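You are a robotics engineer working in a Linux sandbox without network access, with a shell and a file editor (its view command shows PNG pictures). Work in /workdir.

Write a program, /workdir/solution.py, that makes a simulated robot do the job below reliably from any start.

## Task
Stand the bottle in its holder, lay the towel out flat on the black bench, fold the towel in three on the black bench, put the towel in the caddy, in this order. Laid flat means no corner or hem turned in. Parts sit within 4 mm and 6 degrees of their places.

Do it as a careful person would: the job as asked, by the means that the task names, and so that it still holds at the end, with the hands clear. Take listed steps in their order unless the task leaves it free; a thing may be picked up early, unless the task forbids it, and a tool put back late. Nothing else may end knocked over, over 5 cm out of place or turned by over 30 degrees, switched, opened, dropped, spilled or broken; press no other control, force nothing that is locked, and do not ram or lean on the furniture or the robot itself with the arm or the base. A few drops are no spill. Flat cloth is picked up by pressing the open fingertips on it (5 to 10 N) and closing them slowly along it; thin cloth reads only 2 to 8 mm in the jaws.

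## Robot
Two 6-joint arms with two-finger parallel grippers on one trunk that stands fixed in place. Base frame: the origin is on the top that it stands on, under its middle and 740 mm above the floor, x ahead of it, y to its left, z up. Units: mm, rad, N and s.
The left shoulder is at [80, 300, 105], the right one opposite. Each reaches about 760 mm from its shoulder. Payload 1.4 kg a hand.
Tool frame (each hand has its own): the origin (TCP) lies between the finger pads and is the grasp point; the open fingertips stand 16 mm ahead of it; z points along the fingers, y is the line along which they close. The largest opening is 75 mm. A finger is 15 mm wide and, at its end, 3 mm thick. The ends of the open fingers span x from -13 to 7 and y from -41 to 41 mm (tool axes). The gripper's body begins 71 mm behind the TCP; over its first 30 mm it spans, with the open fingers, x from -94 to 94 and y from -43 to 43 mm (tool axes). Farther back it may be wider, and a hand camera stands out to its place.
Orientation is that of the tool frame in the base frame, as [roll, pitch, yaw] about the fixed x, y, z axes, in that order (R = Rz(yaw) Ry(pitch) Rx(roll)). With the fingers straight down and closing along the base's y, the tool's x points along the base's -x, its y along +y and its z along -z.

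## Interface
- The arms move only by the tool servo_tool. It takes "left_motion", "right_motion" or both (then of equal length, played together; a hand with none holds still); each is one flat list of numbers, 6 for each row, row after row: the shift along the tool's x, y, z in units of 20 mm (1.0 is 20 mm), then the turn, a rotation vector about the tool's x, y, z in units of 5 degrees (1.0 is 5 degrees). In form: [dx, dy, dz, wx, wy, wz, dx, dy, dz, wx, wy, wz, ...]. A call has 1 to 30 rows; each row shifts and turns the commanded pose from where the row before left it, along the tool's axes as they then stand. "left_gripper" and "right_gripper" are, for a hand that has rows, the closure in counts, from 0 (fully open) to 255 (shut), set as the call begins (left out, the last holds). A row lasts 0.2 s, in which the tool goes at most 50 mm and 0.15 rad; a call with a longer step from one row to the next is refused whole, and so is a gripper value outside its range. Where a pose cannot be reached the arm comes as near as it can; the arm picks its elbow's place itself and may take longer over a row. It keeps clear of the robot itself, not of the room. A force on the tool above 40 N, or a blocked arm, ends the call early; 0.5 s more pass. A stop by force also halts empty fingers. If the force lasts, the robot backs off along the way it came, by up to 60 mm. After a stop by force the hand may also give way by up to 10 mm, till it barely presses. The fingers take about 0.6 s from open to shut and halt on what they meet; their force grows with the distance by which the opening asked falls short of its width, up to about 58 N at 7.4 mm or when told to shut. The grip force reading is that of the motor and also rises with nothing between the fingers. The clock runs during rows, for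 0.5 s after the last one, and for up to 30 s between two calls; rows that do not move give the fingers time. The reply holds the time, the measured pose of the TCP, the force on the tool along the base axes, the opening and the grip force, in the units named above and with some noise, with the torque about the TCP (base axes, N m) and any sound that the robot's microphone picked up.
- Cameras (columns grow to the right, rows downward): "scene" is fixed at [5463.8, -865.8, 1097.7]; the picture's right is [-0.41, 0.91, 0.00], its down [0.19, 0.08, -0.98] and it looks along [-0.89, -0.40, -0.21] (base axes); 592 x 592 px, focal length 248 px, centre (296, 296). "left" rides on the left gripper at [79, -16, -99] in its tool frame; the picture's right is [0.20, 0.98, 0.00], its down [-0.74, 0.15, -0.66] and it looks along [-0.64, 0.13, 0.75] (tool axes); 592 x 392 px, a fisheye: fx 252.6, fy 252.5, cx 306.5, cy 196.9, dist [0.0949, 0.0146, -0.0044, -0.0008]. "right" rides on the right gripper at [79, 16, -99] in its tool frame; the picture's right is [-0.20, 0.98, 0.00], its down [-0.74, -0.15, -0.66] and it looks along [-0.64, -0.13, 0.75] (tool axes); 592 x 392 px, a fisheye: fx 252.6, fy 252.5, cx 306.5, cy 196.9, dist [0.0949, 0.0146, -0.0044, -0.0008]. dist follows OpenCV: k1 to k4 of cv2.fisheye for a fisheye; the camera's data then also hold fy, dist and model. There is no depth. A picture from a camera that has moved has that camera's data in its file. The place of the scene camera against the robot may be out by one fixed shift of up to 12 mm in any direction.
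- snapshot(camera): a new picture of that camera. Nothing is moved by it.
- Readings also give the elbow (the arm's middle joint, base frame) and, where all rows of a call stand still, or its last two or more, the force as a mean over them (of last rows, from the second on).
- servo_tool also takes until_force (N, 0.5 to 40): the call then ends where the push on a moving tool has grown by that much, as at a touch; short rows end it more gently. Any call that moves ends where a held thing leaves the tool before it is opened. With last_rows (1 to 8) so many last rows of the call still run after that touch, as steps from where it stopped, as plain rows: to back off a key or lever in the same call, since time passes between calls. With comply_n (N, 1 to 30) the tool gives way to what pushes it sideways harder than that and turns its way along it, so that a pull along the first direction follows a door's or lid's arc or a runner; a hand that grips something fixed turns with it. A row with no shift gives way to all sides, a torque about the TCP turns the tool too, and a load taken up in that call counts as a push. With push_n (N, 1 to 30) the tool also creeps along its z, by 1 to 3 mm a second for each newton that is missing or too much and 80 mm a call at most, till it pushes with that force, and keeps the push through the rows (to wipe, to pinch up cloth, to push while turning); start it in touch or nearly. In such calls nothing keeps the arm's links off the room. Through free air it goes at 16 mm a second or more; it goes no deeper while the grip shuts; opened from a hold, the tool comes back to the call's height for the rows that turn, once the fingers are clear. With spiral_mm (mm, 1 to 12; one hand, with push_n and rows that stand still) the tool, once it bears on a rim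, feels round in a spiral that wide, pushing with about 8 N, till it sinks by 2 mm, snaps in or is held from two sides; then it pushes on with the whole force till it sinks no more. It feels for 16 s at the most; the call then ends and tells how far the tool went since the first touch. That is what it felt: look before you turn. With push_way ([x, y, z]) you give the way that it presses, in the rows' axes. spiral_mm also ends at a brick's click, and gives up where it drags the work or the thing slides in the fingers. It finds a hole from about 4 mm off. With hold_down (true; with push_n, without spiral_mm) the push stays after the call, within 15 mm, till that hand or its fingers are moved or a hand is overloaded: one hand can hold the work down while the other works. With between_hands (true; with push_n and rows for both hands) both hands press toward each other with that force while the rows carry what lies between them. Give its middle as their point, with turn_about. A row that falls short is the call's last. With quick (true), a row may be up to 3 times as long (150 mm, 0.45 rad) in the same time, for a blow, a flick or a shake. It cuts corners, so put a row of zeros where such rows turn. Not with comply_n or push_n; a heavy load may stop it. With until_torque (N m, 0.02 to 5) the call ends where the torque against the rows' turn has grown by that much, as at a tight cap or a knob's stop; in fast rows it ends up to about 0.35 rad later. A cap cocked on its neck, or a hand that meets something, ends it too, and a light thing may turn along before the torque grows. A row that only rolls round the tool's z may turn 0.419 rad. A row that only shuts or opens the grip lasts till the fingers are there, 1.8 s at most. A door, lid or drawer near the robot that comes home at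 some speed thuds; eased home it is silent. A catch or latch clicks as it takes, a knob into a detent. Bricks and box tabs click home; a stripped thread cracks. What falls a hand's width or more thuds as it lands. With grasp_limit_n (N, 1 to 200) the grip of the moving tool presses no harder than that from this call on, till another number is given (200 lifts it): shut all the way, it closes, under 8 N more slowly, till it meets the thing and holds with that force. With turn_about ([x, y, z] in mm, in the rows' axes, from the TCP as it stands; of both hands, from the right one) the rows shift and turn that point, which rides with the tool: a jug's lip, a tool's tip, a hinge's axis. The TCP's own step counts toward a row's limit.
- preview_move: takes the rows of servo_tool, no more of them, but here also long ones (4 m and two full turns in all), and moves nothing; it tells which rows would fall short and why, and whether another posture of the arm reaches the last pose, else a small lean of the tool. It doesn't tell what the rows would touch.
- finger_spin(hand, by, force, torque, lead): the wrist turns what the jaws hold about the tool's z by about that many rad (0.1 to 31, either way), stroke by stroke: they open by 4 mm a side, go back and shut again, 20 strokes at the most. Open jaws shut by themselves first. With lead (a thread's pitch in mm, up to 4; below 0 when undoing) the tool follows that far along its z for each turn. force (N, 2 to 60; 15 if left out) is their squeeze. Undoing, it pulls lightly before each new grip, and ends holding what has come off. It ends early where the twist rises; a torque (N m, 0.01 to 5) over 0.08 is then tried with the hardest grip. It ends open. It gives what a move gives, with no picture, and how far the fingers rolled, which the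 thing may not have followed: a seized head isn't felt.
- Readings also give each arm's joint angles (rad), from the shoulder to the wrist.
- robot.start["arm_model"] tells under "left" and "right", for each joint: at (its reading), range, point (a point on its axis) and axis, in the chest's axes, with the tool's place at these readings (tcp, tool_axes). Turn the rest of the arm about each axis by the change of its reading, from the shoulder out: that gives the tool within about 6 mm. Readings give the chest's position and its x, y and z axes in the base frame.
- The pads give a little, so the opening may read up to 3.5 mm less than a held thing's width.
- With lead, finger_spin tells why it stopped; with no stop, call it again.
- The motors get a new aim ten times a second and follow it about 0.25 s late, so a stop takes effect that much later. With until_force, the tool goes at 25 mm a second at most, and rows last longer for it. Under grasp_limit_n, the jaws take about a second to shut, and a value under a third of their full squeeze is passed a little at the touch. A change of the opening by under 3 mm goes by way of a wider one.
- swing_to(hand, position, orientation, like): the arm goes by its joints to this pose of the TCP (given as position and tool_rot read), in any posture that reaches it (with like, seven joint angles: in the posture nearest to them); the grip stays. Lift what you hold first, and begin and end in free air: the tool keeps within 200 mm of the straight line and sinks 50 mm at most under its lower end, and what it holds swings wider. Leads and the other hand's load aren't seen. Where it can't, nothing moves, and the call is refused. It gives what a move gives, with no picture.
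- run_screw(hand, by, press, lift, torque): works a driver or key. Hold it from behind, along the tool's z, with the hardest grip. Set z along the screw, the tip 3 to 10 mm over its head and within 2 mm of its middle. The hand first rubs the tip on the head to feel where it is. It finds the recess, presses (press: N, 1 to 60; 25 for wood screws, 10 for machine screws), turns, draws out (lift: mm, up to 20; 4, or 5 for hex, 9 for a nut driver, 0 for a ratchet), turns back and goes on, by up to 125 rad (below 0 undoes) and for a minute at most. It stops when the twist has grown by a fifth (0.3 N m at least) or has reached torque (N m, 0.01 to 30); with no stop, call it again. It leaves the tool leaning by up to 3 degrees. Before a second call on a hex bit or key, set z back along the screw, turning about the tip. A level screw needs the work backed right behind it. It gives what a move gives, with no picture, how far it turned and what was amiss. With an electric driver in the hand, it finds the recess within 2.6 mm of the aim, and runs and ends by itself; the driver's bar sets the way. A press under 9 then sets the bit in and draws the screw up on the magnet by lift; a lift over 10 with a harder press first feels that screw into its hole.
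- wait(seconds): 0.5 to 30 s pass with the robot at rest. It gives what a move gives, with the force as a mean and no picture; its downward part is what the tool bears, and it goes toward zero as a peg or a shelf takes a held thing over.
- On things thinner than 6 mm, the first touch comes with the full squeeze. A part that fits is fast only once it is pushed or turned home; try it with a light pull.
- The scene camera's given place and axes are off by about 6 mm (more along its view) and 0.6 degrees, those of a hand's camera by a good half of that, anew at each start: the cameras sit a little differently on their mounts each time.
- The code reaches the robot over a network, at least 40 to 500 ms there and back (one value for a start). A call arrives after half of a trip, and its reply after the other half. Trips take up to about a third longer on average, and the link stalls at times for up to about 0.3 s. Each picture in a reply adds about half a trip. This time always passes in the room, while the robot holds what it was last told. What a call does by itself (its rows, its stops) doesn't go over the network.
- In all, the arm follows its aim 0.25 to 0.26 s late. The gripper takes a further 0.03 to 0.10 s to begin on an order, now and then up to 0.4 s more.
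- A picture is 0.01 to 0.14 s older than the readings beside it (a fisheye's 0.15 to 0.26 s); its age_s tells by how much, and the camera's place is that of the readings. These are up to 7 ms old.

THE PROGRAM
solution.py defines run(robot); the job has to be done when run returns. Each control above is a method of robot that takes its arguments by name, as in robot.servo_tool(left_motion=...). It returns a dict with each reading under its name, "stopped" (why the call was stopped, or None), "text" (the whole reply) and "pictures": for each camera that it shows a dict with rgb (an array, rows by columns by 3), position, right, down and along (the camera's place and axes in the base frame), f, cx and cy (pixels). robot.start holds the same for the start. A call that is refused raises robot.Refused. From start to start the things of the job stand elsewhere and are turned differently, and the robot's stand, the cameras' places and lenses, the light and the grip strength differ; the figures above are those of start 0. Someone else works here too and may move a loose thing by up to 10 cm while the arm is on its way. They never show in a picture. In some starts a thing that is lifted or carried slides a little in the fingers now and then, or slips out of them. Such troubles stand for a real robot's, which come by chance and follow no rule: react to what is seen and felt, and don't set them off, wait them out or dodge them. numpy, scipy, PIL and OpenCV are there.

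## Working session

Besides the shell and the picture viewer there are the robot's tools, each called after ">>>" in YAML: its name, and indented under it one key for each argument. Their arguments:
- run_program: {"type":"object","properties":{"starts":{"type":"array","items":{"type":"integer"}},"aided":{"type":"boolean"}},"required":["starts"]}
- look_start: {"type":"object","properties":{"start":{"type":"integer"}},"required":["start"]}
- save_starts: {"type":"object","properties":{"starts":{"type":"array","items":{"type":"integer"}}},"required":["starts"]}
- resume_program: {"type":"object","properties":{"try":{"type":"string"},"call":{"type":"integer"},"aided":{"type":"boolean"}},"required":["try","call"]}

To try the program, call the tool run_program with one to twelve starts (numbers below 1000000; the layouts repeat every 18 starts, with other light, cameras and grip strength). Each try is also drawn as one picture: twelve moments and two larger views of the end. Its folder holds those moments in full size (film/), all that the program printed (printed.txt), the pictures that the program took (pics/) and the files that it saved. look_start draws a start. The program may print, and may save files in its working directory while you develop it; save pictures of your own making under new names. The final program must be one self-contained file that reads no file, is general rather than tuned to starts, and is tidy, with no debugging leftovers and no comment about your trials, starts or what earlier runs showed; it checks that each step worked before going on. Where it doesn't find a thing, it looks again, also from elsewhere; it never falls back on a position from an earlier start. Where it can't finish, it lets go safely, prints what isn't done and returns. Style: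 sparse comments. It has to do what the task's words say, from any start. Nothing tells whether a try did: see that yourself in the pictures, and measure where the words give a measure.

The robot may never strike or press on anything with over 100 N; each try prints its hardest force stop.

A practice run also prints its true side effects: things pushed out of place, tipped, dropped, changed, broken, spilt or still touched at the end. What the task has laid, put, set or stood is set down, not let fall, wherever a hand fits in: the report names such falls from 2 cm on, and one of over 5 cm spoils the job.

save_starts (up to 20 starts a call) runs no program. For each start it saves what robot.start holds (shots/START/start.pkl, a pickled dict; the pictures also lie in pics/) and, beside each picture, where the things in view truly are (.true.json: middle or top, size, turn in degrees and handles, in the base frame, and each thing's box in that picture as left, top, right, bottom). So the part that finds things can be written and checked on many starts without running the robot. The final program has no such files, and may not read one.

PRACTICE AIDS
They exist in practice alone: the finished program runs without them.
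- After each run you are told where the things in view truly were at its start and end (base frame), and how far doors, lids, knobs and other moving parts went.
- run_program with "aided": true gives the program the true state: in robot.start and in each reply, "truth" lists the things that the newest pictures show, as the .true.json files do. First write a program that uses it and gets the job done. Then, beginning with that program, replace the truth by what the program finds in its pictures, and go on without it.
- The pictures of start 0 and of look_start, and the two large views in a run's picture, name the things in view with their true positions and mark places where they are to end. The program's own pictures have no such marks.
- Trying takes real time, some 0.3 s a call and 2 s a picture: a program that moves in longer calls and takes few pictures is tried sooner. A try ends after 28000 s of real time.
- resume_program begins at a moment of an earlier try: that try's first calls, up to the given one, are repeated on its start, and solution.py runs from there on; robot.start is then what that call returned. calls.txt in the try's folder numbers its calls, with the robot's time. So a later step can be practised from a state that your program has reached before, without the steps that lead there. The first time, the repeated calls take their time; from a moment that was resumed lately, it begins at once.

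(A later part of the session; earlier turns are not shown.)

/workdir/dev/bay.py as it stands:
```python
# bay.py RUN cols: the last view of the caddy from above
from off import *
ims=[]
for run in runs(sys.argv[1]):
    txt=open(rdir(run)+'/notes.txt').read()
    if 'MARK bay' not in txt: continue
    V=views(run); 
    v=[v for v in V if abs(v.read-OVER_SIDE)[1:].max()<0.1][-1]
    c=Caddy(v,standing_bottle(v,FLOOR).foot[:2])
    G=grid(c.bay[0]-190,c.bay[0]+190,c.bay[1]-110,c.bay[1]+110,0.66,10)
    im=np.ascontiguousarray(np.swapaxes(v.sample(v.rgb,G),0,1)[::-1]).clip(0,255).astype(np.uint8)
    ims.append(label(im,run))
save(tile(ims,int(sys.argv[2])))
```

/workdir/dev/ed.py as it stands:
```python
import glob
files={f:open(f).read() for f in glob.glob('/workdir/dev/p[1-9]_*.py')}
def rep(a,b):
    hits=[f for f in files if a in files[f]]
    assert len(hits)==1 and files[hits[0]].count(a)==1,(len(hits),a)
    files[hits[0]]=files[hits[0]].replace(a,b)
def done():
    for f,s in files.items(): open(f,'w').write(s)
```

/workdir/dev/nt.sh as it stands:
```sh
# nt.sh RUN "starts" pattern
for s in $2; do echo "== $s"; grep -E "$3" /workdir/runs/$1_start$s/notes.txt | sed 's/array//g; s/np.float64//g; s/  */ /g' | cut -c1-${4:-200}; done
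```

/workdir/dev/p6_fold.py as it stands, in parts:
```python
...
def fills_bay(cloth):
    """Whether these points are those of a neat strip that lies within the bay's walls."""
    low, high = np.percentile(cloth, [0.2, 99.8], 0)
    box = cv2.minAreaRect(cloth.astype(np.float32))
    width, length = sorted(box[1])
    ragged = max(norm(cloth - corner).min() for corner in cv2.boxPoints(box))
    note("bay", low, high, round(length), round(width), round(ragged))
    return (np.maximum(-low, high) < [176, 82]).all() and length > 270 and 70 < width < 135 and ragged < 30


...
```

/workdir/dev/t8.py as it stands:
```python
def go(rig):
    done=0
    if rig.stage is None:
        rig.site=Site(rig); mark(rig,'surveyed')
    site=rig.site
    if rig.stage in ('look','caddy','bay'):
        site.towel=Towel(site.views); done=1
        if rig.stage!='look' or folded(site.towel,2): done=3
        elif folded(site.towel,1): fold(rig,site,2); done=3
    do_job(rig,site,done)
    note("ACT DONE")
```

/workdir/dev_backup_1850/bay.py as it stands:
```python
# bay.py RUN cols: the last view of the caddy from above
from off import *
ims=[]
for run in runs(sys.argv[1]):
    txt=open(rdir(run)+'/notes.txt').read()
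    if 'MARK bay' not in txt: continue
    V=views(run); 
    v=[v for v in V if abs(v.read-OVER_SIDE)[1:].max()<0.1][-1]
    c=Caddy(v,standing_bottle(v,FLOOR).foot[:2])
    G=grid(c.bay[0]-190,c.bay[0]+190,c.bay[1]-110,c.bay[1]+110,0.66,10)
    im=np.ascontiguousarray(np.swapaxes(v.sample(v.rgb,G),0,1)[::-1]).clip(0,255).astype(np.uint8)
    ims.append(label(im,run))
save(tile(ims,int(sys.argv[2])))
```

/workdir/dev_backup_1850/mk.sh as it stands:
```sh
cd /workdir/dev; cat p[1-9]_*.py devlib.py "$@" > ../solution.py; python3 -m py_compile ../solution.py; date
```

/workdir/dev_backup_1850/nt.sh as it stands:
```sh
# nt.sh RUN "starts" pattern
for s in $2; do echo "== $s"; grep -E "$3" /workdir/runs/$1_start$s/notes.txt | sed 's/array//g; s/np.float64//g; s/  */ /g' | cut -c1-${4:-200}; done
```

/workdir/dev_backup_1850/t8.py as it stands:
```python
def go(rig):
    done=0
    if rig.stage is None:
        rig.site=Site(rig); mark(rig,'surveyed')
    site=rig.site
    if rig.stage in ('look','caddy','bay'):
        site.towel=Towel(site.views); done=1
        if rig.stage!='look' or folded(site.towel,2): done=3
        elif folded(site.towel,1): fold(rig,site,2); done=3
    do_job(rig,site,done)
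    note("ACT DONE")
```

```bash
cd /workdir/dev; cat p4_cloth.py p5_flat.py; cat devlib.py
```

```text
# ---------------------------------------------------------------- handling cloth

def hover(rig, spots, height, width):
    """Bring the fingertips over these (place, tool axes)."""
    rig.swing({hand: rig.arms[hand].solve(eased(rig.arms[hand], (at(p, height), R))) for hand, (p, R) in spots.items()},
              dict.fromkeys(spots, width), still=1)


def approachable(rig, spots, height, slack):
    """Whether the hands can come down on these (place, tool axes) from a height."""
    try:
        return rig.clear({hand: [eased(rig.arms[hand], (at(p, height), R)), (at(p, 5), R)]
                          for hand, (p, R) in spots.items()}, slack)
    except Trouble:
        return False


def press(rig, spots, newtons, strokes=None, height=0):
    """Set the fingertips down at these (place, tool axes), then draw them through the strokes' shifts."""
    rig.move({hand: [(at(p, height + 18), R)] for hand, (p, R) in spots.items()}, 20, still=1)
    aims = {hand: p + np.clip(p - rig.pose(hand)[0][:2], -8, 8) for hand, (p, R) in spots.items()}
    down = rig.plan({hand: [(at(aims[hand], height - 1), R)] for hand, (_, R) in spots.items()}, 10)
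    strokes = strokes or dict.fromkeys(spots, [0])
    along = down and rig.plan({hand: [(at(aims[hand] + shift, height - 1), R) for shift in strokes[hand]]
                               for hand, (_, R) in spots.items()}, 7, {hand: down[hand][-1] for hand in spots})
    if not along:
        raise Trouble("a place on the towel is out of reach")
    pressed = {hand: [rig.arms[hand].pushing(q, -UP * newtons[hand]) for q in down[hand][-1:] * 2 + along[hand]]
               for hand in spots}
    rig.play({hand: down[hand] + pressed[hand] for hand in spots}, still=1)


def lift_off(rig, hands, height=45):
    """Take the push off without sliding, and rise."""
    poses = {hand: rig.pose(hand) for hand in hands}
    rig.move({hand: [raised(pose, 4), eased(rig.arms[hand], (at(pose[0], height), pose[1]))]
              for hand, pose in poses.items()}, 20)


def holding(rig, hand):
    return 0.25 < rig.width(hand) < 20


def check_hold(rig):
    if not all(holding(rig, hand) for hand in rig.laden):
        raise Trouble("the towel is not in the fingers")


def pinch(rig, spots, height=0):
    press(rig, spots, dict.fromkeys(spots, 7), height=height)
    rig.grip(dict.fromkeys(spots, 0), 8, grasp_limit_n=200)
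    rig.laden = set(spots)
    note("pinched", [rig.width(hand) for hand in spots])
    check_hold(rig)


def release(rig, width):
    rig.grip(dict.fromkeys(rig.laden, width))
    rig.laden = set()


def upright_joints(arm, point):
    return arm.solve(eased(arm, (point, facing(heading(point[:2] - arm.base), 10 * DEG))))


def lower_towel(rig, site):
    """Bring the pinched towel back over the free bench and down onto it."""
    poses = {hand: rig.pose(hand) for hand in rig.laden}
    for hand, (point, R) in poses.items():
        if point[1] * SIDE[hand] > 300 and point[2] > 35:
            arm = rig.arms[hand]
            place = arm.base + unit(point[:2] - arm.base) * max(300, norm(point[:2] - arm.base))
            up = eased(arm, (at(place, HANG_HEIGHT), R))
            sweep = heading(site.home - arm.base) - heading(place - arm.base)
            back = eased(arm, (at(site.home, HANG_HEIGHT), turn(UP * sweep) @ R))
            rig.move({hand: [up] + circling(arm, up, back)})
            poses[hand] = back
    if max(point[2] for point, _ in poses.values()) > 35:
        bounds = [190, -190], [min(site.front - 170, 330), 190]
        lows = {hand: (at(np.clip(point[:2], *bounds), 25), R) for hand, (point, R) in poses.items()}
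        try:
            rig.move({hand: [eased(rig.arms[hand], low)] for hand, low in lows.items()}, 24)
        except Trouble:
            rig.swing({hand: upright_joints(rig.arms[hand], point) for hand, (point, _) in lows.items()}, pace=24)
    rig.laden = set()


def see_towel(rig, site):
    """The towel from above, with more views for as long as a part of it is hidden."""
    rig.swing(dict.fromkeys(HANDS, OVERVIEW), dict.fromkeys(HANDS, 0), still=2)
    site.views = [rig.look(hand) for hand in HANDS]
    rig.laden = {view.hand for view in site.views if holding(rig, view.hand) and red_in_fingers(view)}
    if rig.laden:
        raise Trouble("the towel clings to the fingers")
    towel, more = Towel(site.views), look_round(rig, [OVER_MIDDLE])
    while not towel.whole() and len(site.views) < 8:
        site.views.append(next(more))
        towel = Towel(site.views)
    tw(rig, 'look'); mark(rig, 'look')
    if towel.area < 0.08:
        raise Trouble("the towel is not to be seen on the bench")
    site.towel = towel
    return towel


def work_axes(arm, place, yaw, lean):
    """Tool axes about this heading for work at a place on the bench, or None."""
    for swerve in (0, 15, -15, 35, -35):
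        for leant in (lean, min(33, lean + 10), max(3, lean - 7)):
            R = facing(yaw + swerve * DEG, leant * DEG)
            joints = [arm.solve((at(place, z), R), margin=0.06) for z in (0, 25)]
            reached = all(q is not None for q in joints) and norm(place - arm.base) > 160 + leant
            if reached and arm.mast_gap(joints[0]) > 8:
                return R
    return None


class Corner:
    """A corner of the towel, and how a hand pinches the hem beside it."""

    def __init__(self, tip, outward, toward):
        self.tip, self.outward, self.axes = tip, outward, None
        side = np.sign(left_of(-outward) @ toward)
        self.along, self.inward = (way(heading(-outward) + k * side * 45 * DEG) for k in (1, -1))
        self.yaw = heading(toward) + np.clip(wrapped(heading(self.along) - heading(toward)), -0.3, 0.3)

    def place(self):
        return self.tip + 14 * self.along + 8 * self.inward


def spots_of(corners):
    return {hand: (corner.place(), corner.axes) for hand, corner in corners.items()}


def hem_grips(rig, ends):
    """For the two (tip, outward) ends of a hem, each hand's Corner; None if the hands cannot take them."""
    ends = sorted(ends, key=lambda end: -end[0][1])
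    span = ends[1][0] - ends[0][0]
    if abs(span[1]) < 0.45 * norm(span):
        return None
    corners = {hand: Corner(*end, span * SIDE[hand]) for hand, end in zip(HANDS, ends)}
    least = np.interp(norm(span) - 28, [100, 150, 210, 265], [29, 22, 14, 7])
    for more in ((0, 0), (6, 6), (-6, 12), (12, -6), (12, 12), (20, 20)):
        for (hand, corner), extra in zip(corners.items(), more):
            corner.axes = work_axes(rig.arms[hand], corner.place(), corner.yaw, min(33, least + extra))
        if all(corner.axes is not None for corner in corners.values()) and approachable(rig, spots_of(corners), 70, 8):
            return corners
    return None


def take_hem(rig, corners, within=35):
    """Pinch a hem at both ends, after a close look at each."""
    hover(rig, spots_of(corners), 70, 40)
    for hand, corner in corners.items():
        tip = Towel([rig.look(hand)]).tip_near(corner.tip, corner.outward, within)
        note("corner", hand, corner.tip, tip)
        if tip is None:
            raise Trouble("the towel's corner is not where it was")
        corner.tip = tip
    pinch(rig, spots_of(corners))


def within_reach(rig, hand, place):
    for centre, room in ((rig.arms[hand].base, 175), (0, 125)):
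        place = centre + unit(place - centre) * max(room, norm(place - centre))
    return place


def hands_for(place):
    return HANDS if place[1] > 0 else HANDS[::-1]


def stroke(rig, tracks, newtons):
    """Draw shut fingers over the towel, each hand along its places. Tells whether the arms had room for it."""
    starts, ends, shifts = {}, {}, {}
    for hand, places in tracks.items():
        arm, places = rig.arms[hand], np.array([within_reach(rig, hand, place) for place in places])
        apart = np.array(tracks.get(other(hand), 3 * places - 2 * arm.base)) - places
        radial = heading(places.mean(0) - arm.base)
        yaw = radial + np.clip(wrapped(heading(apart.mean(0)) - radial), -1, 1)
        lean = np.clip(norm(places - arm.base).min() - 170, 3, np.interp(norm(apart).min(), [130, 270], [28, 10]))
        R = eased(arm, (at(max(places, key=lambda p: norm(p - arm.base)), 18), facing(yaw, lean * DEG)))[1]
        starts[hand], ends[hand] = ((p - R[:2, 0] * min(5, lean / 2), R) for p in places[[0, -1]])
        shifts[hand] = places[1:] - places[0]
    if not (approachable(rig, starts, 50, 6) and approachable(rig, ends, 20, 3)):
        return False
    hover(rig, starts, 50, 0)
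    press(rig, starts, newtons, shifts)
    note("stroked", {hand: (np.array(tracks[hand]).round().astype(int).tolist(), rig.pose(hand)[0]) for hand in tracks})
    lift_off(rig, tracks, 30)
    rig.grip(dict.fromkeys(tracks, 30), 2)  # cloth can wedge itself between shut fingers
    lift_off(rig, tracks, 90)
    return True


# ---------------------------------------------------------------- laying the towel flat

ROUNDS = 24


def pair(x, half, z, lean):
    """Both hands' poses on a hem that runs across the bench."""
    return {hand: (np.array([x, SIDE[hand] * half, z]), facing(-SIDE[hand] * 90 * DEG, lean * DEG)) for hand in HANDS}


def move_pair(rig, poses, pace=30, still=0):
    rig.move({hand: [eased(rig.arms[hand], pose[hand]) for pose in poses] for hand in HANDS}, pace, still=still)


def pull_taut(rig, x):
    """Raise the pinched hem and part the hands until it holds them back. Gives half their distance."""
    reached = min(norm(rig.pose("left")[0] - rig.pose("right")[0]) / 2, 130)
    move_pair(rig, [{hand: raised(rig.pose(hand), 25) for hand in HANDS},
                    pair(x, reached, 70, np.interp(reached, [60, 110], [32, 18]))], 20)
    for half in [half for half in (103, 118, 133, 148) if half > reached + 5]:
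        move_pair(rig, [pair(x, half, 70, 18)], 10, still=2)
        reached = (rig.pose("left")[0][1] - rig.pose("right")[0][1]) / 2
        if reached < half - 8:
            break
    check_hold(rig)
    return reached


def spread(rig, site, corners):
    """Hang the towel taut from one hem and lay it down, trailing toward the robot."""
    take_hem(rig, corners)
    left, right = corners["left"], corners["right"]
    flipped = left_of(right.tip - left.tip) @ (left.inward + right.inward) < 0
    x, near = np.clip((left.tip[0] + right.tip[0]) / 2, 240, 380), np.clip(site.front - 285, 152, 175)
    half, run = pull_taut(rig, x) + 4, min(375, site.front + 20 - near)
    lean = np.interp(half, [80, 100, 135], [28, 20, 9])
    move_pair(rig, [pair((x + near + run) / 2, half, 190, lean + 5), pair(near + run, half, 315, lean)], still=2)
    path = [(run, 0, np.interp(run, [265, 380], [240, 295])), (265, 0, 240), (140, 0, 130), (30, 4, 25), (0, 7, 8)]
    move_pair(rig, [pair(near + ahead, half - slack, z, lean) for ahead, slack, z in path], 24, still=1)
    note("laid", "flipped" if flipped else "straight", round(half), round(lean)); tw(rig, 'laid')
    release(rig, 16 if flipped else 36)
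    if flipped:
        move_pair(rig, [pair(near - 18, half - 4, 10, lean)], 10)
    lift_off(rig, HANDS, 110)


def wipe_out(rig, sheet, gap):
    """Wipe a turned-over hem outward, along the weave, while the other hand holds the towel."""
    parts = sheet.axes @ gap.inward
    k = int(abs(parts[1]) > 2 * abs(parts[0]))
    into = sheet.axes[k] * np.sign(parts[k])
    line = np.clip(sheet.local(gap.edge), 11 - sheet.half, sheet.half - 11)
    line[k] = -np.sign(parts[k]) * sheet.half[k]
    rim = sheet.point(line)
    start = rim + into * max((gap.edge + gap.inward * (gap.depth - 6) - rim) @ into, 28)
    aside = -sheet.axes[1 - k] * np.sign(line[1 - k])
    for offset in (0, 40, 80):
        for distance in (230, 270):
            held = rim + into * distance + aside * offset
            for hand in hands_for(1.5 * start - held):
                tracks = {hand: [start, rim - into * 25], other(hand): [held, held]}
                if stroke(rig, tracks, {hand: 1.5, other(hand): 7}):
                    return
    raise Trouble("an edge of the towel is out of reach")


def flatten(rig, sheet, gap):
    """Open the fingers on the towel: the inner one holds it while the outer one sweeps a raised edge down."""
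    place, opening = gap.edge + gap.inward * (gap.depth + 6), 2 * gap.depth + 12
    for hand in hands_for(place):
        arm = rig.arms[hand]
        radial = heading(place - arm.base)
        R = work_axes(arm, place, radial + wrapped(heading(gap.inward) + np.pi / 2 - radial, np.pi), 4)
        if R is None:
            continue
        spots = {hand: (place, tipped(R, -gap.inward, 4 * DEG))}
        if approachable(rig, spots, 50, 10):
            hover(rig, spots, 50, 0)
            press(rig, spots, {hand: 4})
            point, R = arm.pose(rig.aim(hand))
            rig.move({hand: [(point - at(gap.inward, 0) * opening * 0.6, R)]}, 20, {hand: opening}, still=1)
            return lift_off(rig, [hand])
    raise Trouble("an edge of the towel is out of reach")


def drag(rig, towel, centre):
    """Draw the towel by its leading side toward this place."""
    points = PLANE[shrunk(towel.mask, 18)][::50, :2]
    for ahead in (60, 0, -60) if len(points) else ():
        start = points[np.argmin(norm(points - towel.centre - unit(centre - towel.centre) * ahead))]
        for hand in hands_for(start):
            if stroke(rig, {hand: [start, start + centre - towel.centre]}, {hand: 2}):
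                return
    raise Trouble("the towel is out of reach")


def slide(rig, towel, centre, angle):
    """Slide the towel's middle to this place with both hands, turning it by the angle."""
    shift, steps = centre - towel.centre, np.linspace(0, 1, 2 + int(abs(angle) / 0.3))
    room = PLANE[shrunk(towel.mask, 28)][::20, :2] - towel.centre
    for ahead in (50 * unit(shift)[0] * (abs(angle) < 0.5), 0, 50) if len(room) else ():
        tracks = {}
        for hand in HANDS:
            grip = room[np.argmin(norm(room - [ahead, 0] - SIDE[hand] * 110 * way(np.pi / 2 - angle / 2)))]
            tracks[hand] = np.array([towel.centre + shift * t + turn(UP * angle * t)[:2, :2] @ grip for t in steps])
            tracks[hand][-1] += 6 * unit(tracks[hand][-1] - tracks[hand][-2])
        if stroke(rig, tracks, dict.fromkeys(HANDS, 2)):
            return
    drag(rig, towel, centre)


def misplaced(rig, site, sheet, slack=0):
    room = min(norm(corner - rig.arms[hand].base) for hand, corner in zip(HANDS, sheet.corners))
    beyond = sheet.towel.outline[:, 0].max() - min(site.front + 1, 500)
    return max(162 - room, beyond, abs(sheet.yaw) / DEG - 9, abs(sheet.centre[1]) - 40) > slack


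def open_out(rig, site, towel, misses):
    """Lay a crumpled towel out from its best hem that has not just failed, or bring it where the hands have room."""
    hems, away = towel.hems()[misses:8], norm(towel.centre - site.home)
    for quality, *ends in hems:
        if (quality < 0.5 * hems[0][0] and away > 40) or (misses and away > 100):
            break
        corners = hem_grips(rig, [(towel.outline[i], outward) for _, i, outward in ends])
        if corners:
            return spread(rig, site, corners)
    note("drag", towel.centre)
    drag(rig, towel, site.home)


def lay_anew(rig, site, sheet):
    """Lay a mostly open towel again from a sound hem, turning that to the far side if need be. Tells whether it did."""
    near, right, far, left = map(sheet.worst, range(4))
    note("sides", np.array([near, right, far, left]))
    if min(near, far) > 45 and min(left, right) < 0.6 * min(near, far):
        angle = (np.pi / 2 if right < left else -np.pi / 2) - sheet.yaw
        slide(rig, sheet.towel, np.minimum(site.home, [site.front - 175, 0]), angle)
        return False
    corners = hem_grips(rig, [sheet.tip(k) for k in ((0, 1) if far > max(45, near) else (2, 3))])
    if corners:
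        spread(rig, site, corners)
    else:
        slide(rig, sheet.towel, site.home, -sheet.yaw)
    return bool(corners)


class Smoothing:
    """What has been tried on the towel's faults since it was last laid, and what is left to try."""

    def __init__(self):
        self.treated, self.slides, self.allowance = [], 0, 12

    def failures(self, sheet, gap):
        return sum(norm(gap.edge - sheet.centre - place) < 50 and gap.depth > 0.7 * before
                   for place, before in self.treated)

    def remedy(self, sheet, gap, rolled):
        """The next thing to do about a fault, or None."""
        if gap.depth < 20:
            remedies = [flatten] if gap.depth < 10.5 else [flatten, wipe_out, flatten]
        else:
            remedies = [wipe_out] * 2 if sheet.local(gap.edge)[0] < -50 and (rolled or gap.depth < 38) else []
        return (remedies[self.failures(sheet, gap):] + [None])[0]

    def choose(self, sheet):
        """The next (remedy, fault): no fault if the towel is flat, no remedy if it has to be laid anew."""
        faults = sheet.faults()
        rolled = [gap for gap in faults if gap.depth > 20 and gap.inward @ sheet.axes[0] > 0.9]
        options = [(self.remedy(sheet, gap, rolled), gap) for gap in rolled + faults]
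        options = [(remedy, gap) for remedy, gap in options if remedy or gap.depth > self.allowance]
        return min(options, key=lambda option: option[0] is flatten, default=(None, None))

    def advance(self, rig, site, sheet):
        """Do the next thing that the towel needs. Tells whether it needed nothing."""
        remedy, gap = self.choose(sheet)
        if gap and not remedy:
            note("ACT again", round(gap.depth))
            if lay_anew(rig, site, sheet):
                self.treated, self.slides, self.allowance = [], 0, min(16, self.allowance + 2)
        elif self.slides < 3 and misplaced(rig, site, sheet, 15 if gap else 0):
            self.slides += 1
            note("ACT slide", sheet.centre, round(sheet.yaw / DEG))
            slide(rig, sheet.towel, site.home + sheet.towel.centre - sheet.centre, -sheet.yaw)
        elif gap:
            note("ACT", remedy.__name__.split("_")[0], round(gap.depth), gap.edge)
            self.treated.append((gap.edge - sheet.centre, gap.depth))
            remedy(rig, sheet, gap)
        else:
            note("ACT flat")
            return True
        return False


def lay_flat(rig, site):
    smoothing, misses = Smoothing(), 0
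    for _ in range(ROUNDS):
        try:
            towel = see_towel(rig, site)
            if misses == 3:  # left as it lies, the towel would lead to the same miss again
                note("ACT stir")
                slide(rig, towel, site.home, 15 * DEG)
            elif towel.area < 0.6:
                smoothing = Smoothing()
                note("ACT open")
                open_out(rig, site, towel, misses)
            elif smoothing.advance(rig, site, Sheet(towel)):
                return
            misses = 0
        except Trouble as trouble:
            print("laying the towel out:", trouble)
            let_go(rig, site)
            misses += 1
            if misses > 5:
                break
    raise Trouble("the towel does not lie flat")


import pickle, time, os, traceback, gzip
np.set_printoptions(precision=1,suppress=True,linewidth=170)
RIG=[]
def note(*a):
    print(f'#{RIG[0].robot.n()} t={RIG[0].now["clock"]}',*a,file=open('notes.txt','a'))
class Spy:
    def __init__(s,robot,offset=0):
        s._r=robot; s.start=robot.start; s.Refused=robot.Refused; s.log=[('start',{},robot.start)]; s.offset=offset
    def n(s): return len(s.log)-1+s.offset
    def __getattr__(s,name):
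        def f(**kw):
            t=time.time(); r=getattr(s._r,name)(**kw); r['_real']=time.time()-t; r['_sent']=dict(RIG[0].sent) if RIG else None; s.log.append((name,kw,r))
            if r.get('stopped'): note('   [stopped]',r['stopped'])
            for l in r.get('text','').split('\n') if name!='preview_move' else ():
                if 'out of reach' in l: note('   [short]',l)
            return r
        return f
def thing(rig,name,key='centre'):
    for _,_,r in rig.robot.log[::-1]:
        for t in r.get('truth') or []:
            if name in t['name'] and key in t: return t
def show(rig,h,tag=''):
    p,R=rig.pose(h); print(f'#{rig.robot.n()} t={rig.now["clock"]} {tag} {h} tip',p,'z',(R[:,2]*100),'F',rig.force(h),'w',rig.width(h),rig.now[h+'_gripper_force'])
def tw(rig,tag=''):
    t=thing(rig,'towel')
    if t: note(tag,'TOWEL',np.array(t['own_corners']).astype(int).tolist(),'open',t['lies_open'],'top',t['top_z'])
    return t
class _P(pickle.Pickler):
    def persistent_id(s,o):
        if isinstance(o,Spy): return 'SPY'
        if isinstance(o,type) and globals().get(o.__name__) is o: return o.__name__
        if isinstance(o,np.ndarray) and o.shape==GRAIN.shape[:2] or isinstance(o,Towel): return 'NONE'
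def _load(path,spy,light=False):
    class U(pickle.Unpickler):
        def persistent_load(s,k): return spy if k=='SPY' else None if k=='NONE' else globals()[k]
    rig=U(open(path,'rb')).load()
    if 'aim' in rig.__dict__:
        aim=rig.__dict__.pop('aim'); rig.sent={h:aim[h]-(rig.arms[h].error(aim[h])-rig.arms[h].errors[:6]) for h in HANDS}
    for v in (rig.calibration.views if rig.calibration else [])+list(getattr(getattr(rig,'site',None),'views',[])):
        if 'rgb' in v.__dict__: v.raw=v.__dict__.pop('rgb')
    if not hasattr(rig,'laden'): rig.laden=set()
    if hasattr(rig,'site'): rig.site.home=np.array([min(rig.site.front - TOWEL / 2 - 6, 305), 0])
    old=not hasattr(rig.arms['left'],'tint')
    for a in rig.arms.values() if old else (): a.tint=np.ones(3,np.float32)
    if rig.calibration and not light:
        rig.calibration.grains=[bench_grain(v) for v in rig.calibration.views]
        if old: balance(rig)
    return rig
def mark(rig,tag=''):
    note('MARK',tag)
    _P(open(f'state_{rig.robot.n()}.pkl','wb'),4).dump(rig)
def run(robot):
    if 'STATE' in globals():
        spy=Spy(robot,1000); rig=_load(STATE,spy); rig.stage='any'; rig.now=spy.wait(seconds=0.5) if 0 else robot.wait(seconds=0.5); rig.sent={h:rig.read(h) for h in HANDS}; rig.adrift=set(HANDS)
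    elif robot.start.get('clock',0)>0:
        import glob,re
        best=None
        for f in sorted(glob.glob('/workdir/runs/*/notes.txt'))[::-1]:
            for m in re.finditer(r'#(\d+) t=([\d.]+) MARK (\w*)',open(f).read()):
                if abs(float(m[2])-robot.start["clock"])<4 and best is None:
                    spy=Spy(robot,int(m[1])); rig=_load(os.path.dirname(f)+f'/state_{m[1]}.pkl',spy)
                    if 'left_position' not in robot.start or all(abs(np.array(rig.now[h+'_joint angles'])-robot.start[h+'_joint angles']).max()<0.01 for h in HANDS): best=f,m[1],m[3]
        if best is None: print("NO STATE",robot.start["clock"],list(robot.start),robot.start.get("left_joint angles")); return
        if 'left_position' in robot.start: rig.now=robot.start
        rig.stage=best[2]; print('from',best[0].split('/')[3],*best[1:],file=open('notes.txt','a'))
    else: spy=Spy(robot); rig=Rig(spy); rig.stage=None
    RIG.append(rig)
    try: go(rig)
    except Trouble as t: print('TROUBLE',t); note(traceback.format_exc())
    except Exception: print(traceback.format_exc()[-600:])
    finally:
        pickle.dump(spy.log,open('log.pkl','wb')); mark(rig,'end')
        note('real time in calls',round(sum(r.get('_real',0) for _,_,r in spy.log)))
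```

```bash
cd /workdir/dev; python3 - <<'E'
from ed import *
rep("70 < width < 135","70 < width < 124")
done()
E
sh mk.sh t8.py; cat acts.sh; cat cal.py | head -30
```

```text
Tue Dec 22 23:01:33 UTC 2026
for d in $(ls -d /workdir/runs/$1_start* | sort -t t -k3 -n); do echo "${d##*start}: $(grep -E 'ACT|look TOWEL|DONE' $d/notes.txt | sed -E 's/.*TOWEL.*open 0?\.?([0-9.]+) top.*/(\1)/; s/.*ACT ([a-z]+) ?([0-9]*).*/\1\2/; s/.*DONE/DONE/' | tr '\n' ' ')"; done
from off import *
# how far the true towel corners are from their images: per view, for flat towel
for run in [r for a in sys.argv[1:] for r in runs(a)]:
    rig=load(run,light=True); V=views(run,rig)
    print(run,'agreed',rig.calibration.agreed,'links',len(rig.calibration.links),'front',rig.site.front)
    for h in HANDS:
        e=rig.arms[h].errors; print('  ',h,e[:6]/DEG,e[6:9],e[9:12]/DEG,e[12:15],e[15:]/DEG)
```

>>> run_program:
  starts: [105,110,114,101,104,118,119,120,121,122,123,124]
  aided: true

```text
start 105: the program ran to its end; ended at 350 s after 184 calls; force stops 0; side effects: none; picture: runs/082_start105/film.png
truly, at the start (base frame, mm): lens cleaner bottle middle [230.0, -159.0, 53.0], turned -171.0 degrees; towel middle [292.0, -13.0, 14.0], its own corners [[322.0, -58.0, 8.0], [373.0, -3.0, 1.0], [187.0, 24.0, 1.0], [182.0, -121.0, 1.0]], 37% lying open; black bench top [125.0, 300.0, 0.0], turned 90.0 degrees; caddy top [265.0, 600.0, 4.0], turned 90.0 degrees; caddy middle [265.0, 630.0, 21.0], turned 90.0 degrees
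truly, at the end (base frame, mm): lens cleaner bottle middle [305.0, 707.0, 57.0], turned -39.0 degrees; towel middle [259.0, 621.0, 8.0], its own corners [[405.0, 671.0, 8.0], [117.0, 642.0, 13.0], [114.0, 576.0, 16.0], [399.0, 605.0, 23.0]], 35% lying open; black bench top [125.0, 300.0, 0.0], turned 90.0 degrees; caddy top [265.0, 599.0, 4.0], turned 90.0 degrees; caddy middle [265.0, 630.0, 21.0], turned 90.0 degrees
all done

start 110: the program ran to its end; ended at 514 s after 228 calls; force stops 0; side effects: none; picture: runs/082_start110/film.png
truly, at the start (base frame, mm): lens cleaner bottle middle [423.0, 70.0, 53.0], turned 75.0 degrees; towel middle [119.0, -116.0, 14.0], its own corners [[84.0, -51.0, 1.0], [49.0, -119.0, 1.0], [236.0, -140.0, 1.0], [206.0, -3.0, 1.0]], 35% lying open; black bench top [275.0, -300.0, 0.0], turned -90.0 degrees; caddy top [135.0, -600.0, 4.0], turned -90.0 degrees; caddy middle [135.0, -630.0, 21.0], turned -90.0 degrees
truly, at the end (base frame, mm): lens cleaner bottle middle [94.0, -708.0, 57.0], turned -58.0 degrees; towel middle [135.0, -606.0, 8.0], its own corners [[285.0, -655.0, 8.0], [3.0, -626.0, 17.0], [-15.0, -561.0, 17.0], [276.0, -557.0, 13.0]], 36% lying open; black bench top [275.0, -300.0, 0.0], turned -90.0 degrees; caddy top [135.0, -600.0, 4.0], turned -90.0 degrees
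all done

start 114: the program ran to its end; ended at 454 s after 191 calls; force stops 0; side effects: none; picture: runs/082_start114/film.png
truly, at the start (base frame, mm): towel middle [366.0, -135.0, 15.0], its own corners [[430.0, -158.0, 12.0], [433.0, -81.0, 1.0], [221.0, -106.0, 1.0], [310.0, -275.0, 2.0]], 33% lying open; black bench top [175.0, 150.0, 0.0], turned 90.0 degrees; caddy top [315.0, 450.0, 4.0], turned 90.0 degrees; caddy middle [315.0, 480.0, 21.0], turned 90.0 degrees
truly, at the end (base frame, mm): lens cleaner bottle middle [354.0, 558.0, 57.0], turned -15.0 degrees; towel middle [311.0, 451.0, 8.0], its own corners [[452.0, 391.0, 20.0], [168.0, 405.0, 16.0], [163.0, 489.0, 13.0], [457.0, 494.0, 14.0]], 36% lying open; black bench top [175.0, 150.0, 0.0], turned 90.0 degrees; caddy top [315.0, 450.0, 4.0], turned 90.0 degrees; caddy middle [315.0, 480.0, 21.0], turned 90.0 degrees
all done

start 101: the program ran to its end; ended at 1542 s after 669 calls; force stops 0; side effects: none; picture: runs/082_start101/film.png
truly, at the start (base frame, mm): towel middle [300.0, 84.0, 14.0], its own corners [[340.0, 62.0, 1.0], [380.0, 117.0, 1.0], [195.0, 112.0, 1.0], [205.0, -46.0, 1.0]], 36% lying open; caddy top [265.0, 600.0, 4.0], turned 90.0 degrees; caddy middle [265.0, 630.0, 21.0], turned 90.0 degrees
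truly, at the end (base frame, mm): lens cleaner bottle middle [313.0, 708.0, 57.0], turned -78.0 degrees; towel middle [265.0, 596.0, 11.0], its own corners [[119.0, 590.0, 29.0], [388.0, 534.0, 15.0], [413.0, 591.0, 13.0], [131.0, 563.0, 33.0]], 33% lying open; black bench top [125.0, 300.0, 0.0], turned 90.0 degrees; caddy top [274.0, 600.0, 4.0], turned 90.0 degrees
stowing: the towel has come unfolded
could not put the towel in the caddy: the towel does not lie folded in the caddy
laying the towel out: a move was stopped (out of reach)
could not fold the towel in three: the towel clings to the fingers
laying the towel out: a move was stopped (out of reach)
all done

start 104: the program ran to its end; ended at 500 s after 236 calls; force stops 0; side effects: none; picture: runs/082_start104/film.png
truly, at the start (base frame, mm): towel middle [289.0, 92.0, 12.0], its own corners [[315.0, 66.0, 1.0], [377.0, 107.0, 1.0], [184.0, 121.0, 1.0], [214.0, -36.0, 1.0]], 41% lying open; black bench top [125.0, 300.0, 0.0], turned 90.0 degrees; caddy top [265.0, 600.0, 4.0], turned 90.0 degrees; caddy middle [265.0, 630.0, 21.0], turned 90.0 degrees
truly, at the end (base frame, mm): lens cleaner bottle middle [304.0, 708.0, 57.0], turned 107.0 degrees; towel middle [260.0, 610.0, 9.0], its own corners [[116.0, 643.0, 10.0], [106.0, 566.0, 23.0], [394.0, 545.0, 10.0], [394.0, 657.0, 23.0]], 37% lying open; black bench top [125.0, 300.0, 0.0], turned 90.0 degrees; caddy top [265.0, 600.0, 4.0], turned 90.0 degrees; caddy middle [265.0, 630.0, 21.0], turned 90.0 degrees
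laying the towel out: an edge of the towel is out of reach
all done

start 118: the program ran to its end; ended at 1059 s after 522 calls; force stops 1, the hardest at 40 N; side effects: none; picture: runs/082_start118/film.png
truly, at the start (base frame, mm): lens cleaner bottle middle [137.0, -140.0, 53.0], turned 78.0 degrees; towel middle [262.0, 47.0, 19.0], its own corners [[283.0, 6.0, 5.0], [338.0, 62.0, 1.0], [159.0, 78.0, 1.0], [157.0, -60.0, 1.0]], 33% lying open; black bench top [125.0, 300.0, 0.0], turned 90.0 degrees; caddy top [265.0, 600.0, 4.0], turned 90.0 degrees; caddy middle [265.0, 630.0, 21.0], turned 90.0 degrees
truly, at the end (base frame, mm): lens cleaner bottle middle [306.0, 708.0, 57.0], turned -129.0 degrees; towel middle [269.0, 607.0, 10.0], its own corners [[115.0, 551.0, 13.0], [130.0, 630.0, 7.0], [419.0, 654.0, 15.0], [403.0, 547.0, 15.0]], 38% lying open; black bench top [125.0, 300.0, 0.0], turned 90.0 degrees; caddy top [267.0, 600.0, 4.0], turned 90.0 degrees; caddy middle [267.0, 630.0, 21.0], turned 90.0 degrees
stowing: a move was stopped (stopped in row 4 (left hand): the force on the tool passed its limit at 40 N (the readings are from after the stop); the commanded pose is now the measured one)
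stowing: the towel has come unfolded
could not put the towel in the caddy: the towel does not lie folded in the caddy
all done

start 119: the program ran to its end; ended at 392 s after 204 calls; force stops 0; side effects: none; picture: runs/082_start119/film.png
truly, at the start (base frame, mm): towel middle [300.0, 84.0, 14.0], its own corners [[340.0, 62.0, 1.0], [380.0, 117.0, 1.0], [195.0, 112.0, 1.0], [205.0, -46.0, 1.0]], 36% lying open; black bench top [125.0, 300.0, 0.0], turned 90.0 degrees; caddy top [265.0, 600.0, 4.0], turned 90.0 degrees; caddy middle [265.0, 630.0, 21.0], turned 90.0 degrees
truly, at the end (base frame, mm): lens cleaner bottle middle [304.0, 708.0, 57.0], turned -76.0 degrees; towel middle [260.0, 597.0, 8.0], its own corners [[408.0, 627.0, 17.0], [136.0, 622.0, 6.0], [112.0, 566.0, 30.0], [395.0, 533.0, 9.0]], 35% lying open; black bench top [125.0, 300.0, 0.0], turned 90.0 degrees; caddy top [265.0, 599.0, 4.0], turned 90.0 degrees
all done

start 120: the program ran to its end; ended at 400 s after 191 calls; force stops 0; side effects: none; picture: runs/082_start120/film.png
truly, at the start (base frame, mm): towel middle [307.0, 32.0, 16.0], its own corners [[383.0, -1.0, 1.0], [369.0, 74.0, 1.0], [154.0, 51.0, 2.0], [284.0, -107.0, 1.0]], 35% lying open; black bench top [125.0, 300.0, 0.0], turned 90.0 degrees; caddy top [265.0, 600.0, 4.0], turned 90.0 degrees; caddy middle [265.0, 630.0, 21.0], turned 90.0 degrees
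truly, at the end (base frame, mm): lens cleaner bottle middle [304.0, 708.0, 57.0], turned 124.0 degrees; towel middle [261.0, 603.0, 8.0], its own corners [[393.0, 527.0, 13.0], [120.0, 573.0, 23.0], [122.0, 636.0, 18.0], [415.0, 630.0, 12.0]], 37% lying open; black bench top [125.0, 300.0, 0.0], turned 90.0 degrees; caddy top [265.0, 599.0, 4.0], turned 90.0 degrees
all done

start 121: the program ran to its end; ended at 465 s after 197 calls; force stops 0; side effects: none; picture: runs/082_start121/film.png
truly, at the start (base frame, mm): towel middle [373.0, 45.0, 13.0], its own corners [[397.0, -24.0, 1.0], [461.0, 27.0, 1.0], [272.0, 104.0, 1.0], [260.0, -50.0, 1.0]], 38% lying open; black bench top [175.0, 300.0, 0.0], turned 90.0 degrees; caddy top [315.0, 600.0, 4.0], turned 90.0 degrees; caddy middle [315.0, 630.0, 21.0], turned 90.0 degrees
truly, at the end (base frame, mm): lens cleaner bottle middle [354.0, 709.0, 57.0], turned -115.0 degrees; towel middle [304.0, 607.0, 9.0], its own corners [[470.0, 626.0, 5.0], [176.0, 634.0, 9.0], [144.0, 561.0, 16.0], [436.0, 558.0, 18.0]], 37% lying open; black bench top [175.0, 300.0, 0.0], turned 90.0 degrees; caddy top [315.0, 599.0, 4.0], turned 90.0 degrees; caddy middle [315.0, 630.0, 21.0], turned 90.0 degrees
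all done

start 122: the program ran to its end; ended at 393 s after 191 calls; force stops 0; side effects: none; picture: runs/082_start122/film.png
truly, at the start (base frame, mm): towel middle [289.0, 92.0, 12.0], its own corners [[315.0, 66.0, 1.0], [377.0, 107.0, 1.0], [184.0, 121.0, 1.0], [214.0, -36.0, 1.0]], 41% lying open; black bench top [125.0, 300.0, 0.0], turned 90.0 degrees; caddy top [265.0, 600.0, 4.0], turned 90.0 degrees; caddy middle [265.0, 630.0, 21.0], turned 90.0 degrees
truly, at the end (base frame, mm): lens cleaner bottle middle [304.0, 708.0, 57.0], turned 106.0 degrees; towel middle [262.0, 603.0, 9.0], its own corners [[420.0, 633.0, 5.0], [139.0, 609.0, 6.0], [110.0, 564.0, 11.0], [397.0, 559.0, 16.0]], 36% lying open; black bench top [125.0, 300.0, 0.0], turned 90.0 degrees; caddy top [265.0, 600.0, 4.0], turned 90.0 degrees; caddy middle [265.0, 630.0, 21.0], turned 90.0 degrees
all done

start 123: the program ran to its end; ended at 428 s after 190 calls; force stops 0; side effects: none; picture: runs/082_start123/film.png
truly, at the start (base frame, mm): lens cleaner bottle middle [230.0, -159.0, 53.0], turned -171.0 degrees; towel middle [292.0, -13.0, 14.0], its own corners [[322.0, -58.0, 8.0], [373.0, -3.0, 1.0], [187.0, 24.0, 1.0], [182.0, -121.0, 1.0]], 37% lying open; black bench top [125.0, 300.0, 0.0], turned 90.0 degrees; caddy top [265.0, 600.0, 4.0], turned 90.0 degrees; caddy middle [265.0, 630.0, 21.0], turned 90.0 degrees
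truly, at the end (base frame, mm): lens cleaner bottle middle [304.0, 707.0, 57.0], turned -40.0 degrees; towel middle [269.0, 602.0, 9.0], its own corners [[425.0, 632.0, 5.0], [136.0, 636.0, 6.0], [116.0, 553.0, 20.0], [403.0, 544.0, 13.0]], 39% lying open; black bench top [125.0, 300.0, 0.0], turned 90.0 degrees; caddy top [265.0, 599.0, 4.0], turned 90.0 degrees; caddy middle [265.0, 630.0, 21.0], turned 90.0 degrees
all done

start 124: the program ran to its end; ended at 426 s after 209 calls; force stops 0; side effects: none; picture: runs/082_start124/film.png
truly, at the start (base frame, mm): towel middle [335.0, 38.0, 15.0], its own corners [[373.0, 24.0, 4.0], [407.0, 93.0, 1.0], [232.0, 58.0, 1.0], [259.0, -45.0, 1.0]], 32% lying open; black bench top [125.0, 300.0, 0.0], turned 90.0 degrees; caddy top [265.0, 600.0, 4.0], turned 90.0 degrees; caddy middle [265.0, 630.0, 21.0], turned 90.0 degrees
truly, at the end (base frame, mm): lens cleaner bottle middle [305.0, 707.0, 57.0], turned -40.0 degrees; towel middle [267.0, 606.0, 9.0], its own corners [[126.0, 628.0, 21.0], [117.0, 560.0, 18.0], [407.0, 547.0, 15.0], [405.0, 642.0, 17.0]], 36% lying open; black bench top [125.0, 300.0, 0.0], turned 90.0 degrees; caddy top [265.0, 600.0, 4.0], turned 90.0 degrees
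all done
```

```bash
cd /workdir/dev; sh acts.sh 082; python3 cal.py 082 | grep agreed; python3 bay.py 082 4; sh nt.sh 082 "105 110 114 101 104 118 119 120 121 122 123 124" " bay | tail "
```

```text
101: (36) open (91) again62 (99) flatten12 (99) flatten10 (99) flat fold1 (66) fold2 (32) (32) stow (43) back (24) (24) (24) open (24) open (26) open (46) open (85) again56 (98) flatten14 (99) flatten9 (99) flat fold1 (28) open (29) open (37) open (51) open (5) open (55) open (64) again145 (73) again123 (79) again97 (75) wipe46 (75) wipe38 (75) again38 (95) flatten11 (95) flatten11 (94) flat fold1 (64) fold2 (32) (32) stow (33) DONE 
104: (41) open (79) again74 (81) wipe82 (81) slide (86) wipe59 (92) wipe54 (92) wipe55 (93) again51 (96) flatten11 (96) flat fold1 (65) fold2 (32) (32) stow (37) DONE 
105: (37) open (92) again56 (98) flatten10 (98) flatten10 (99) flat fold1 (66) fold2 (36) (36) stow (35) DONE 
110: (35) open (93) again46 (97) again41 (89) wipe48 (99) flatten11 (99) flatten8 (99) slide (98) flat fold1 (65) fold2 (32) (32) stow (36) DONE 
114: (33) open (97) flatten12 (97) wipe11 (97) flat fold1 (68) fold2 (35) (35) stow (36) DONE 
118: (33) open (69) wipe28 (7) again112 (71) slide (73) wipe93 (75) wipe68 (82) wipe44 (88) wipe48 (87) wipe51 (89) again51 (96) flatten10 (96) flatten10 (96) flatten10 (96) flatten8 (97) flat fold1 (69) fold2 (36) (36) stow (36) (36) stow (53) back (19) (19) (19) open (58) open (95) flatten12 (95) flatten11 (96) slide (95) wipe25 (97) flatten10 (97) flatten7 (96) flat fold1 (69) fold2 (35) (35) stow (38) DONE 
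119: (36) open (9) again61 (98) flatten12 (98) wipe11 (97) flat fold1 (66) fold2 (32) (32) stow (35) DONE 
120: (35) open (98) flatten12 (99) flatten9 (99) flatten9 (99) flat fold1 (65) fold2 (31) (31) stow (37) DONE 
121: (38) open (86) again68 (99) flatten10 (1.0) flatten8 (99) flat fold1 (65) fold2 (33) (33) stow (38) back (37) DONE 
122: (41) open (92) again61 (1.0) flatten13 (1.0) flatten13 (1.0) flatten9 (1.0) flat fold1 (67) fold2 (33) (33) stow (36) DONE 
123: (37) open (93) again59 (97) flatten9 (97) flatten9 (97) flatten8 (97) flat fold1 (66) fold2 (32) (32) stow (39) DONE 
124: (32) open (86) slide (85) wipe43 (91) wipe30 (98) flatten9 (98) flat fold1 (66) fold2 (33) (33) stow (36) DONE 
082_start101 agreed 1764 links 61 front 476.0
082_start104 agreed 1497 links 58 front 484.0
082_start105 agreed 1407 links 58 front 466.0
082_start110 agreed 2196 links 56 front 656.0
082_start114 agreed 2221 links 61 front 550.0
082_start118 agreed 1401 links 57 front 488.0
082_start119 agreed 1741 links 61 front 474.0
082_start120 agreed 1588 links 62 front 486.0
082_start121 agreed 1872 links 62 front 526.0
082_start122 agreed 1532 links 57 front 482.0
082_start123 agreed 1515 links 58 front 466.0
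082_start124 agreed 1722 links 62 front 478.0
== 105
#171 t=315.0 tail -18.0 78.0 70.0 [317.5 31.7 343.2]
#183 t=346.5 bay [-153. -43.4] [142.7 76.9] 303 102 11
== 110
#213 t=472.4 tail -104.0 0.0 48.0 [304.7 -31.1 340.6]
#227 t=509.8 bay [-150.5 -59.3] [150.5 45.3] 306 106 18
== 114
#174 t=405.4 tail -70.0 18.0 36.0 [286.4 7.2 340.9]
#190 t=448.6 bay [-151.1 -57.7] [141.2 51.7] 295 108 14
== 101
#186 t=394.2 tail -40.0 84.0 28.0 [299.3 15.6 343.9]
#198 t=429.6 bay [-145.6 -64.6] [206.6 123.2] 378 152 92
#207 t=463.1 tail -40.0 128.0 0.0 [340.9 18.6 338.7]
#653 t=1501.8 tail -52.0 44.0 56.0 [292.5 2.3 341.6]
#665 t=1537.7 bay [-157.4 -58.7] [140.7 46.7] 303 105 23
== 104
#223 t=462.4 tail -52.0 20.0 44.0 [292.8 15.4 343.3]
#235 t=496.3 bay [-156. -49.8] [146.1 63.2] 309 116 28
== 118
#312 t=601.7 tail -66.0 -10.0 30.0 [277.9 12.9 342.7]
#324 t=634.6 bay [-148. -73.3] [198.6 114.4] 346 201 99
#333 t=665.3 tail -84.0 4.0 0.0 [344.7 21.5 338.5]
#509 t=1022.8 tail -24.0 54.0 24.0 [262.8 22. 341.6]
#521 t=1055.1 bay [-151.5 -49.2] [153.5 63.5] 310 117 24
== 119
#191 t=355.0 tail -52.0 44.0 62.0 [292. 20.5 341.9]
#203 t=387.9 bay [-153.6 -60.3] [141.8 53.5] 297 103 13
== 120
#178 t=360.8 tail -60.0 24.0 44.0 [299.5 19.7 342.2]
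#190 t=395.8 bay [-154.7 -67. ] [144.2 63.3] 301 109 20
== 121
#163 t=356.5 tail 0.0 70.0 46.0 [297.1 29.2 342.7]
#175 t=391.8 bay [-153.5 -41.5] [155.2 75.3] 316 122 32
#184 t=425.7 tail -8.0 104.0 72.0 [340.4 21.4 343.7]
#196 t=460.7 bay [-165.7 -47.2] [150.9 74.5] 324 116 27
== 122
#178 t=351.8 tail 4.0 110.0 52.0 [300.6 20.6 342.6]
#190 t=389.1 bay [-153.1 -48.2] [150.8 62.6] 309 104 15
== 123
#177 t=387.9 tail -24.0 70.0 38.0 [306.5 20.3 340.8]
#189 t=423.2 bay [-149.9 -52.3] [155.3 60.1] 309 115 21
== 124
#196 t=387.0 tail -56.0 40.0 48.0 [297.3 6.4 338.5]
#208 t=421.8 bay [-151.3 -51. ] [149.8 56.2] 305 109 14
```

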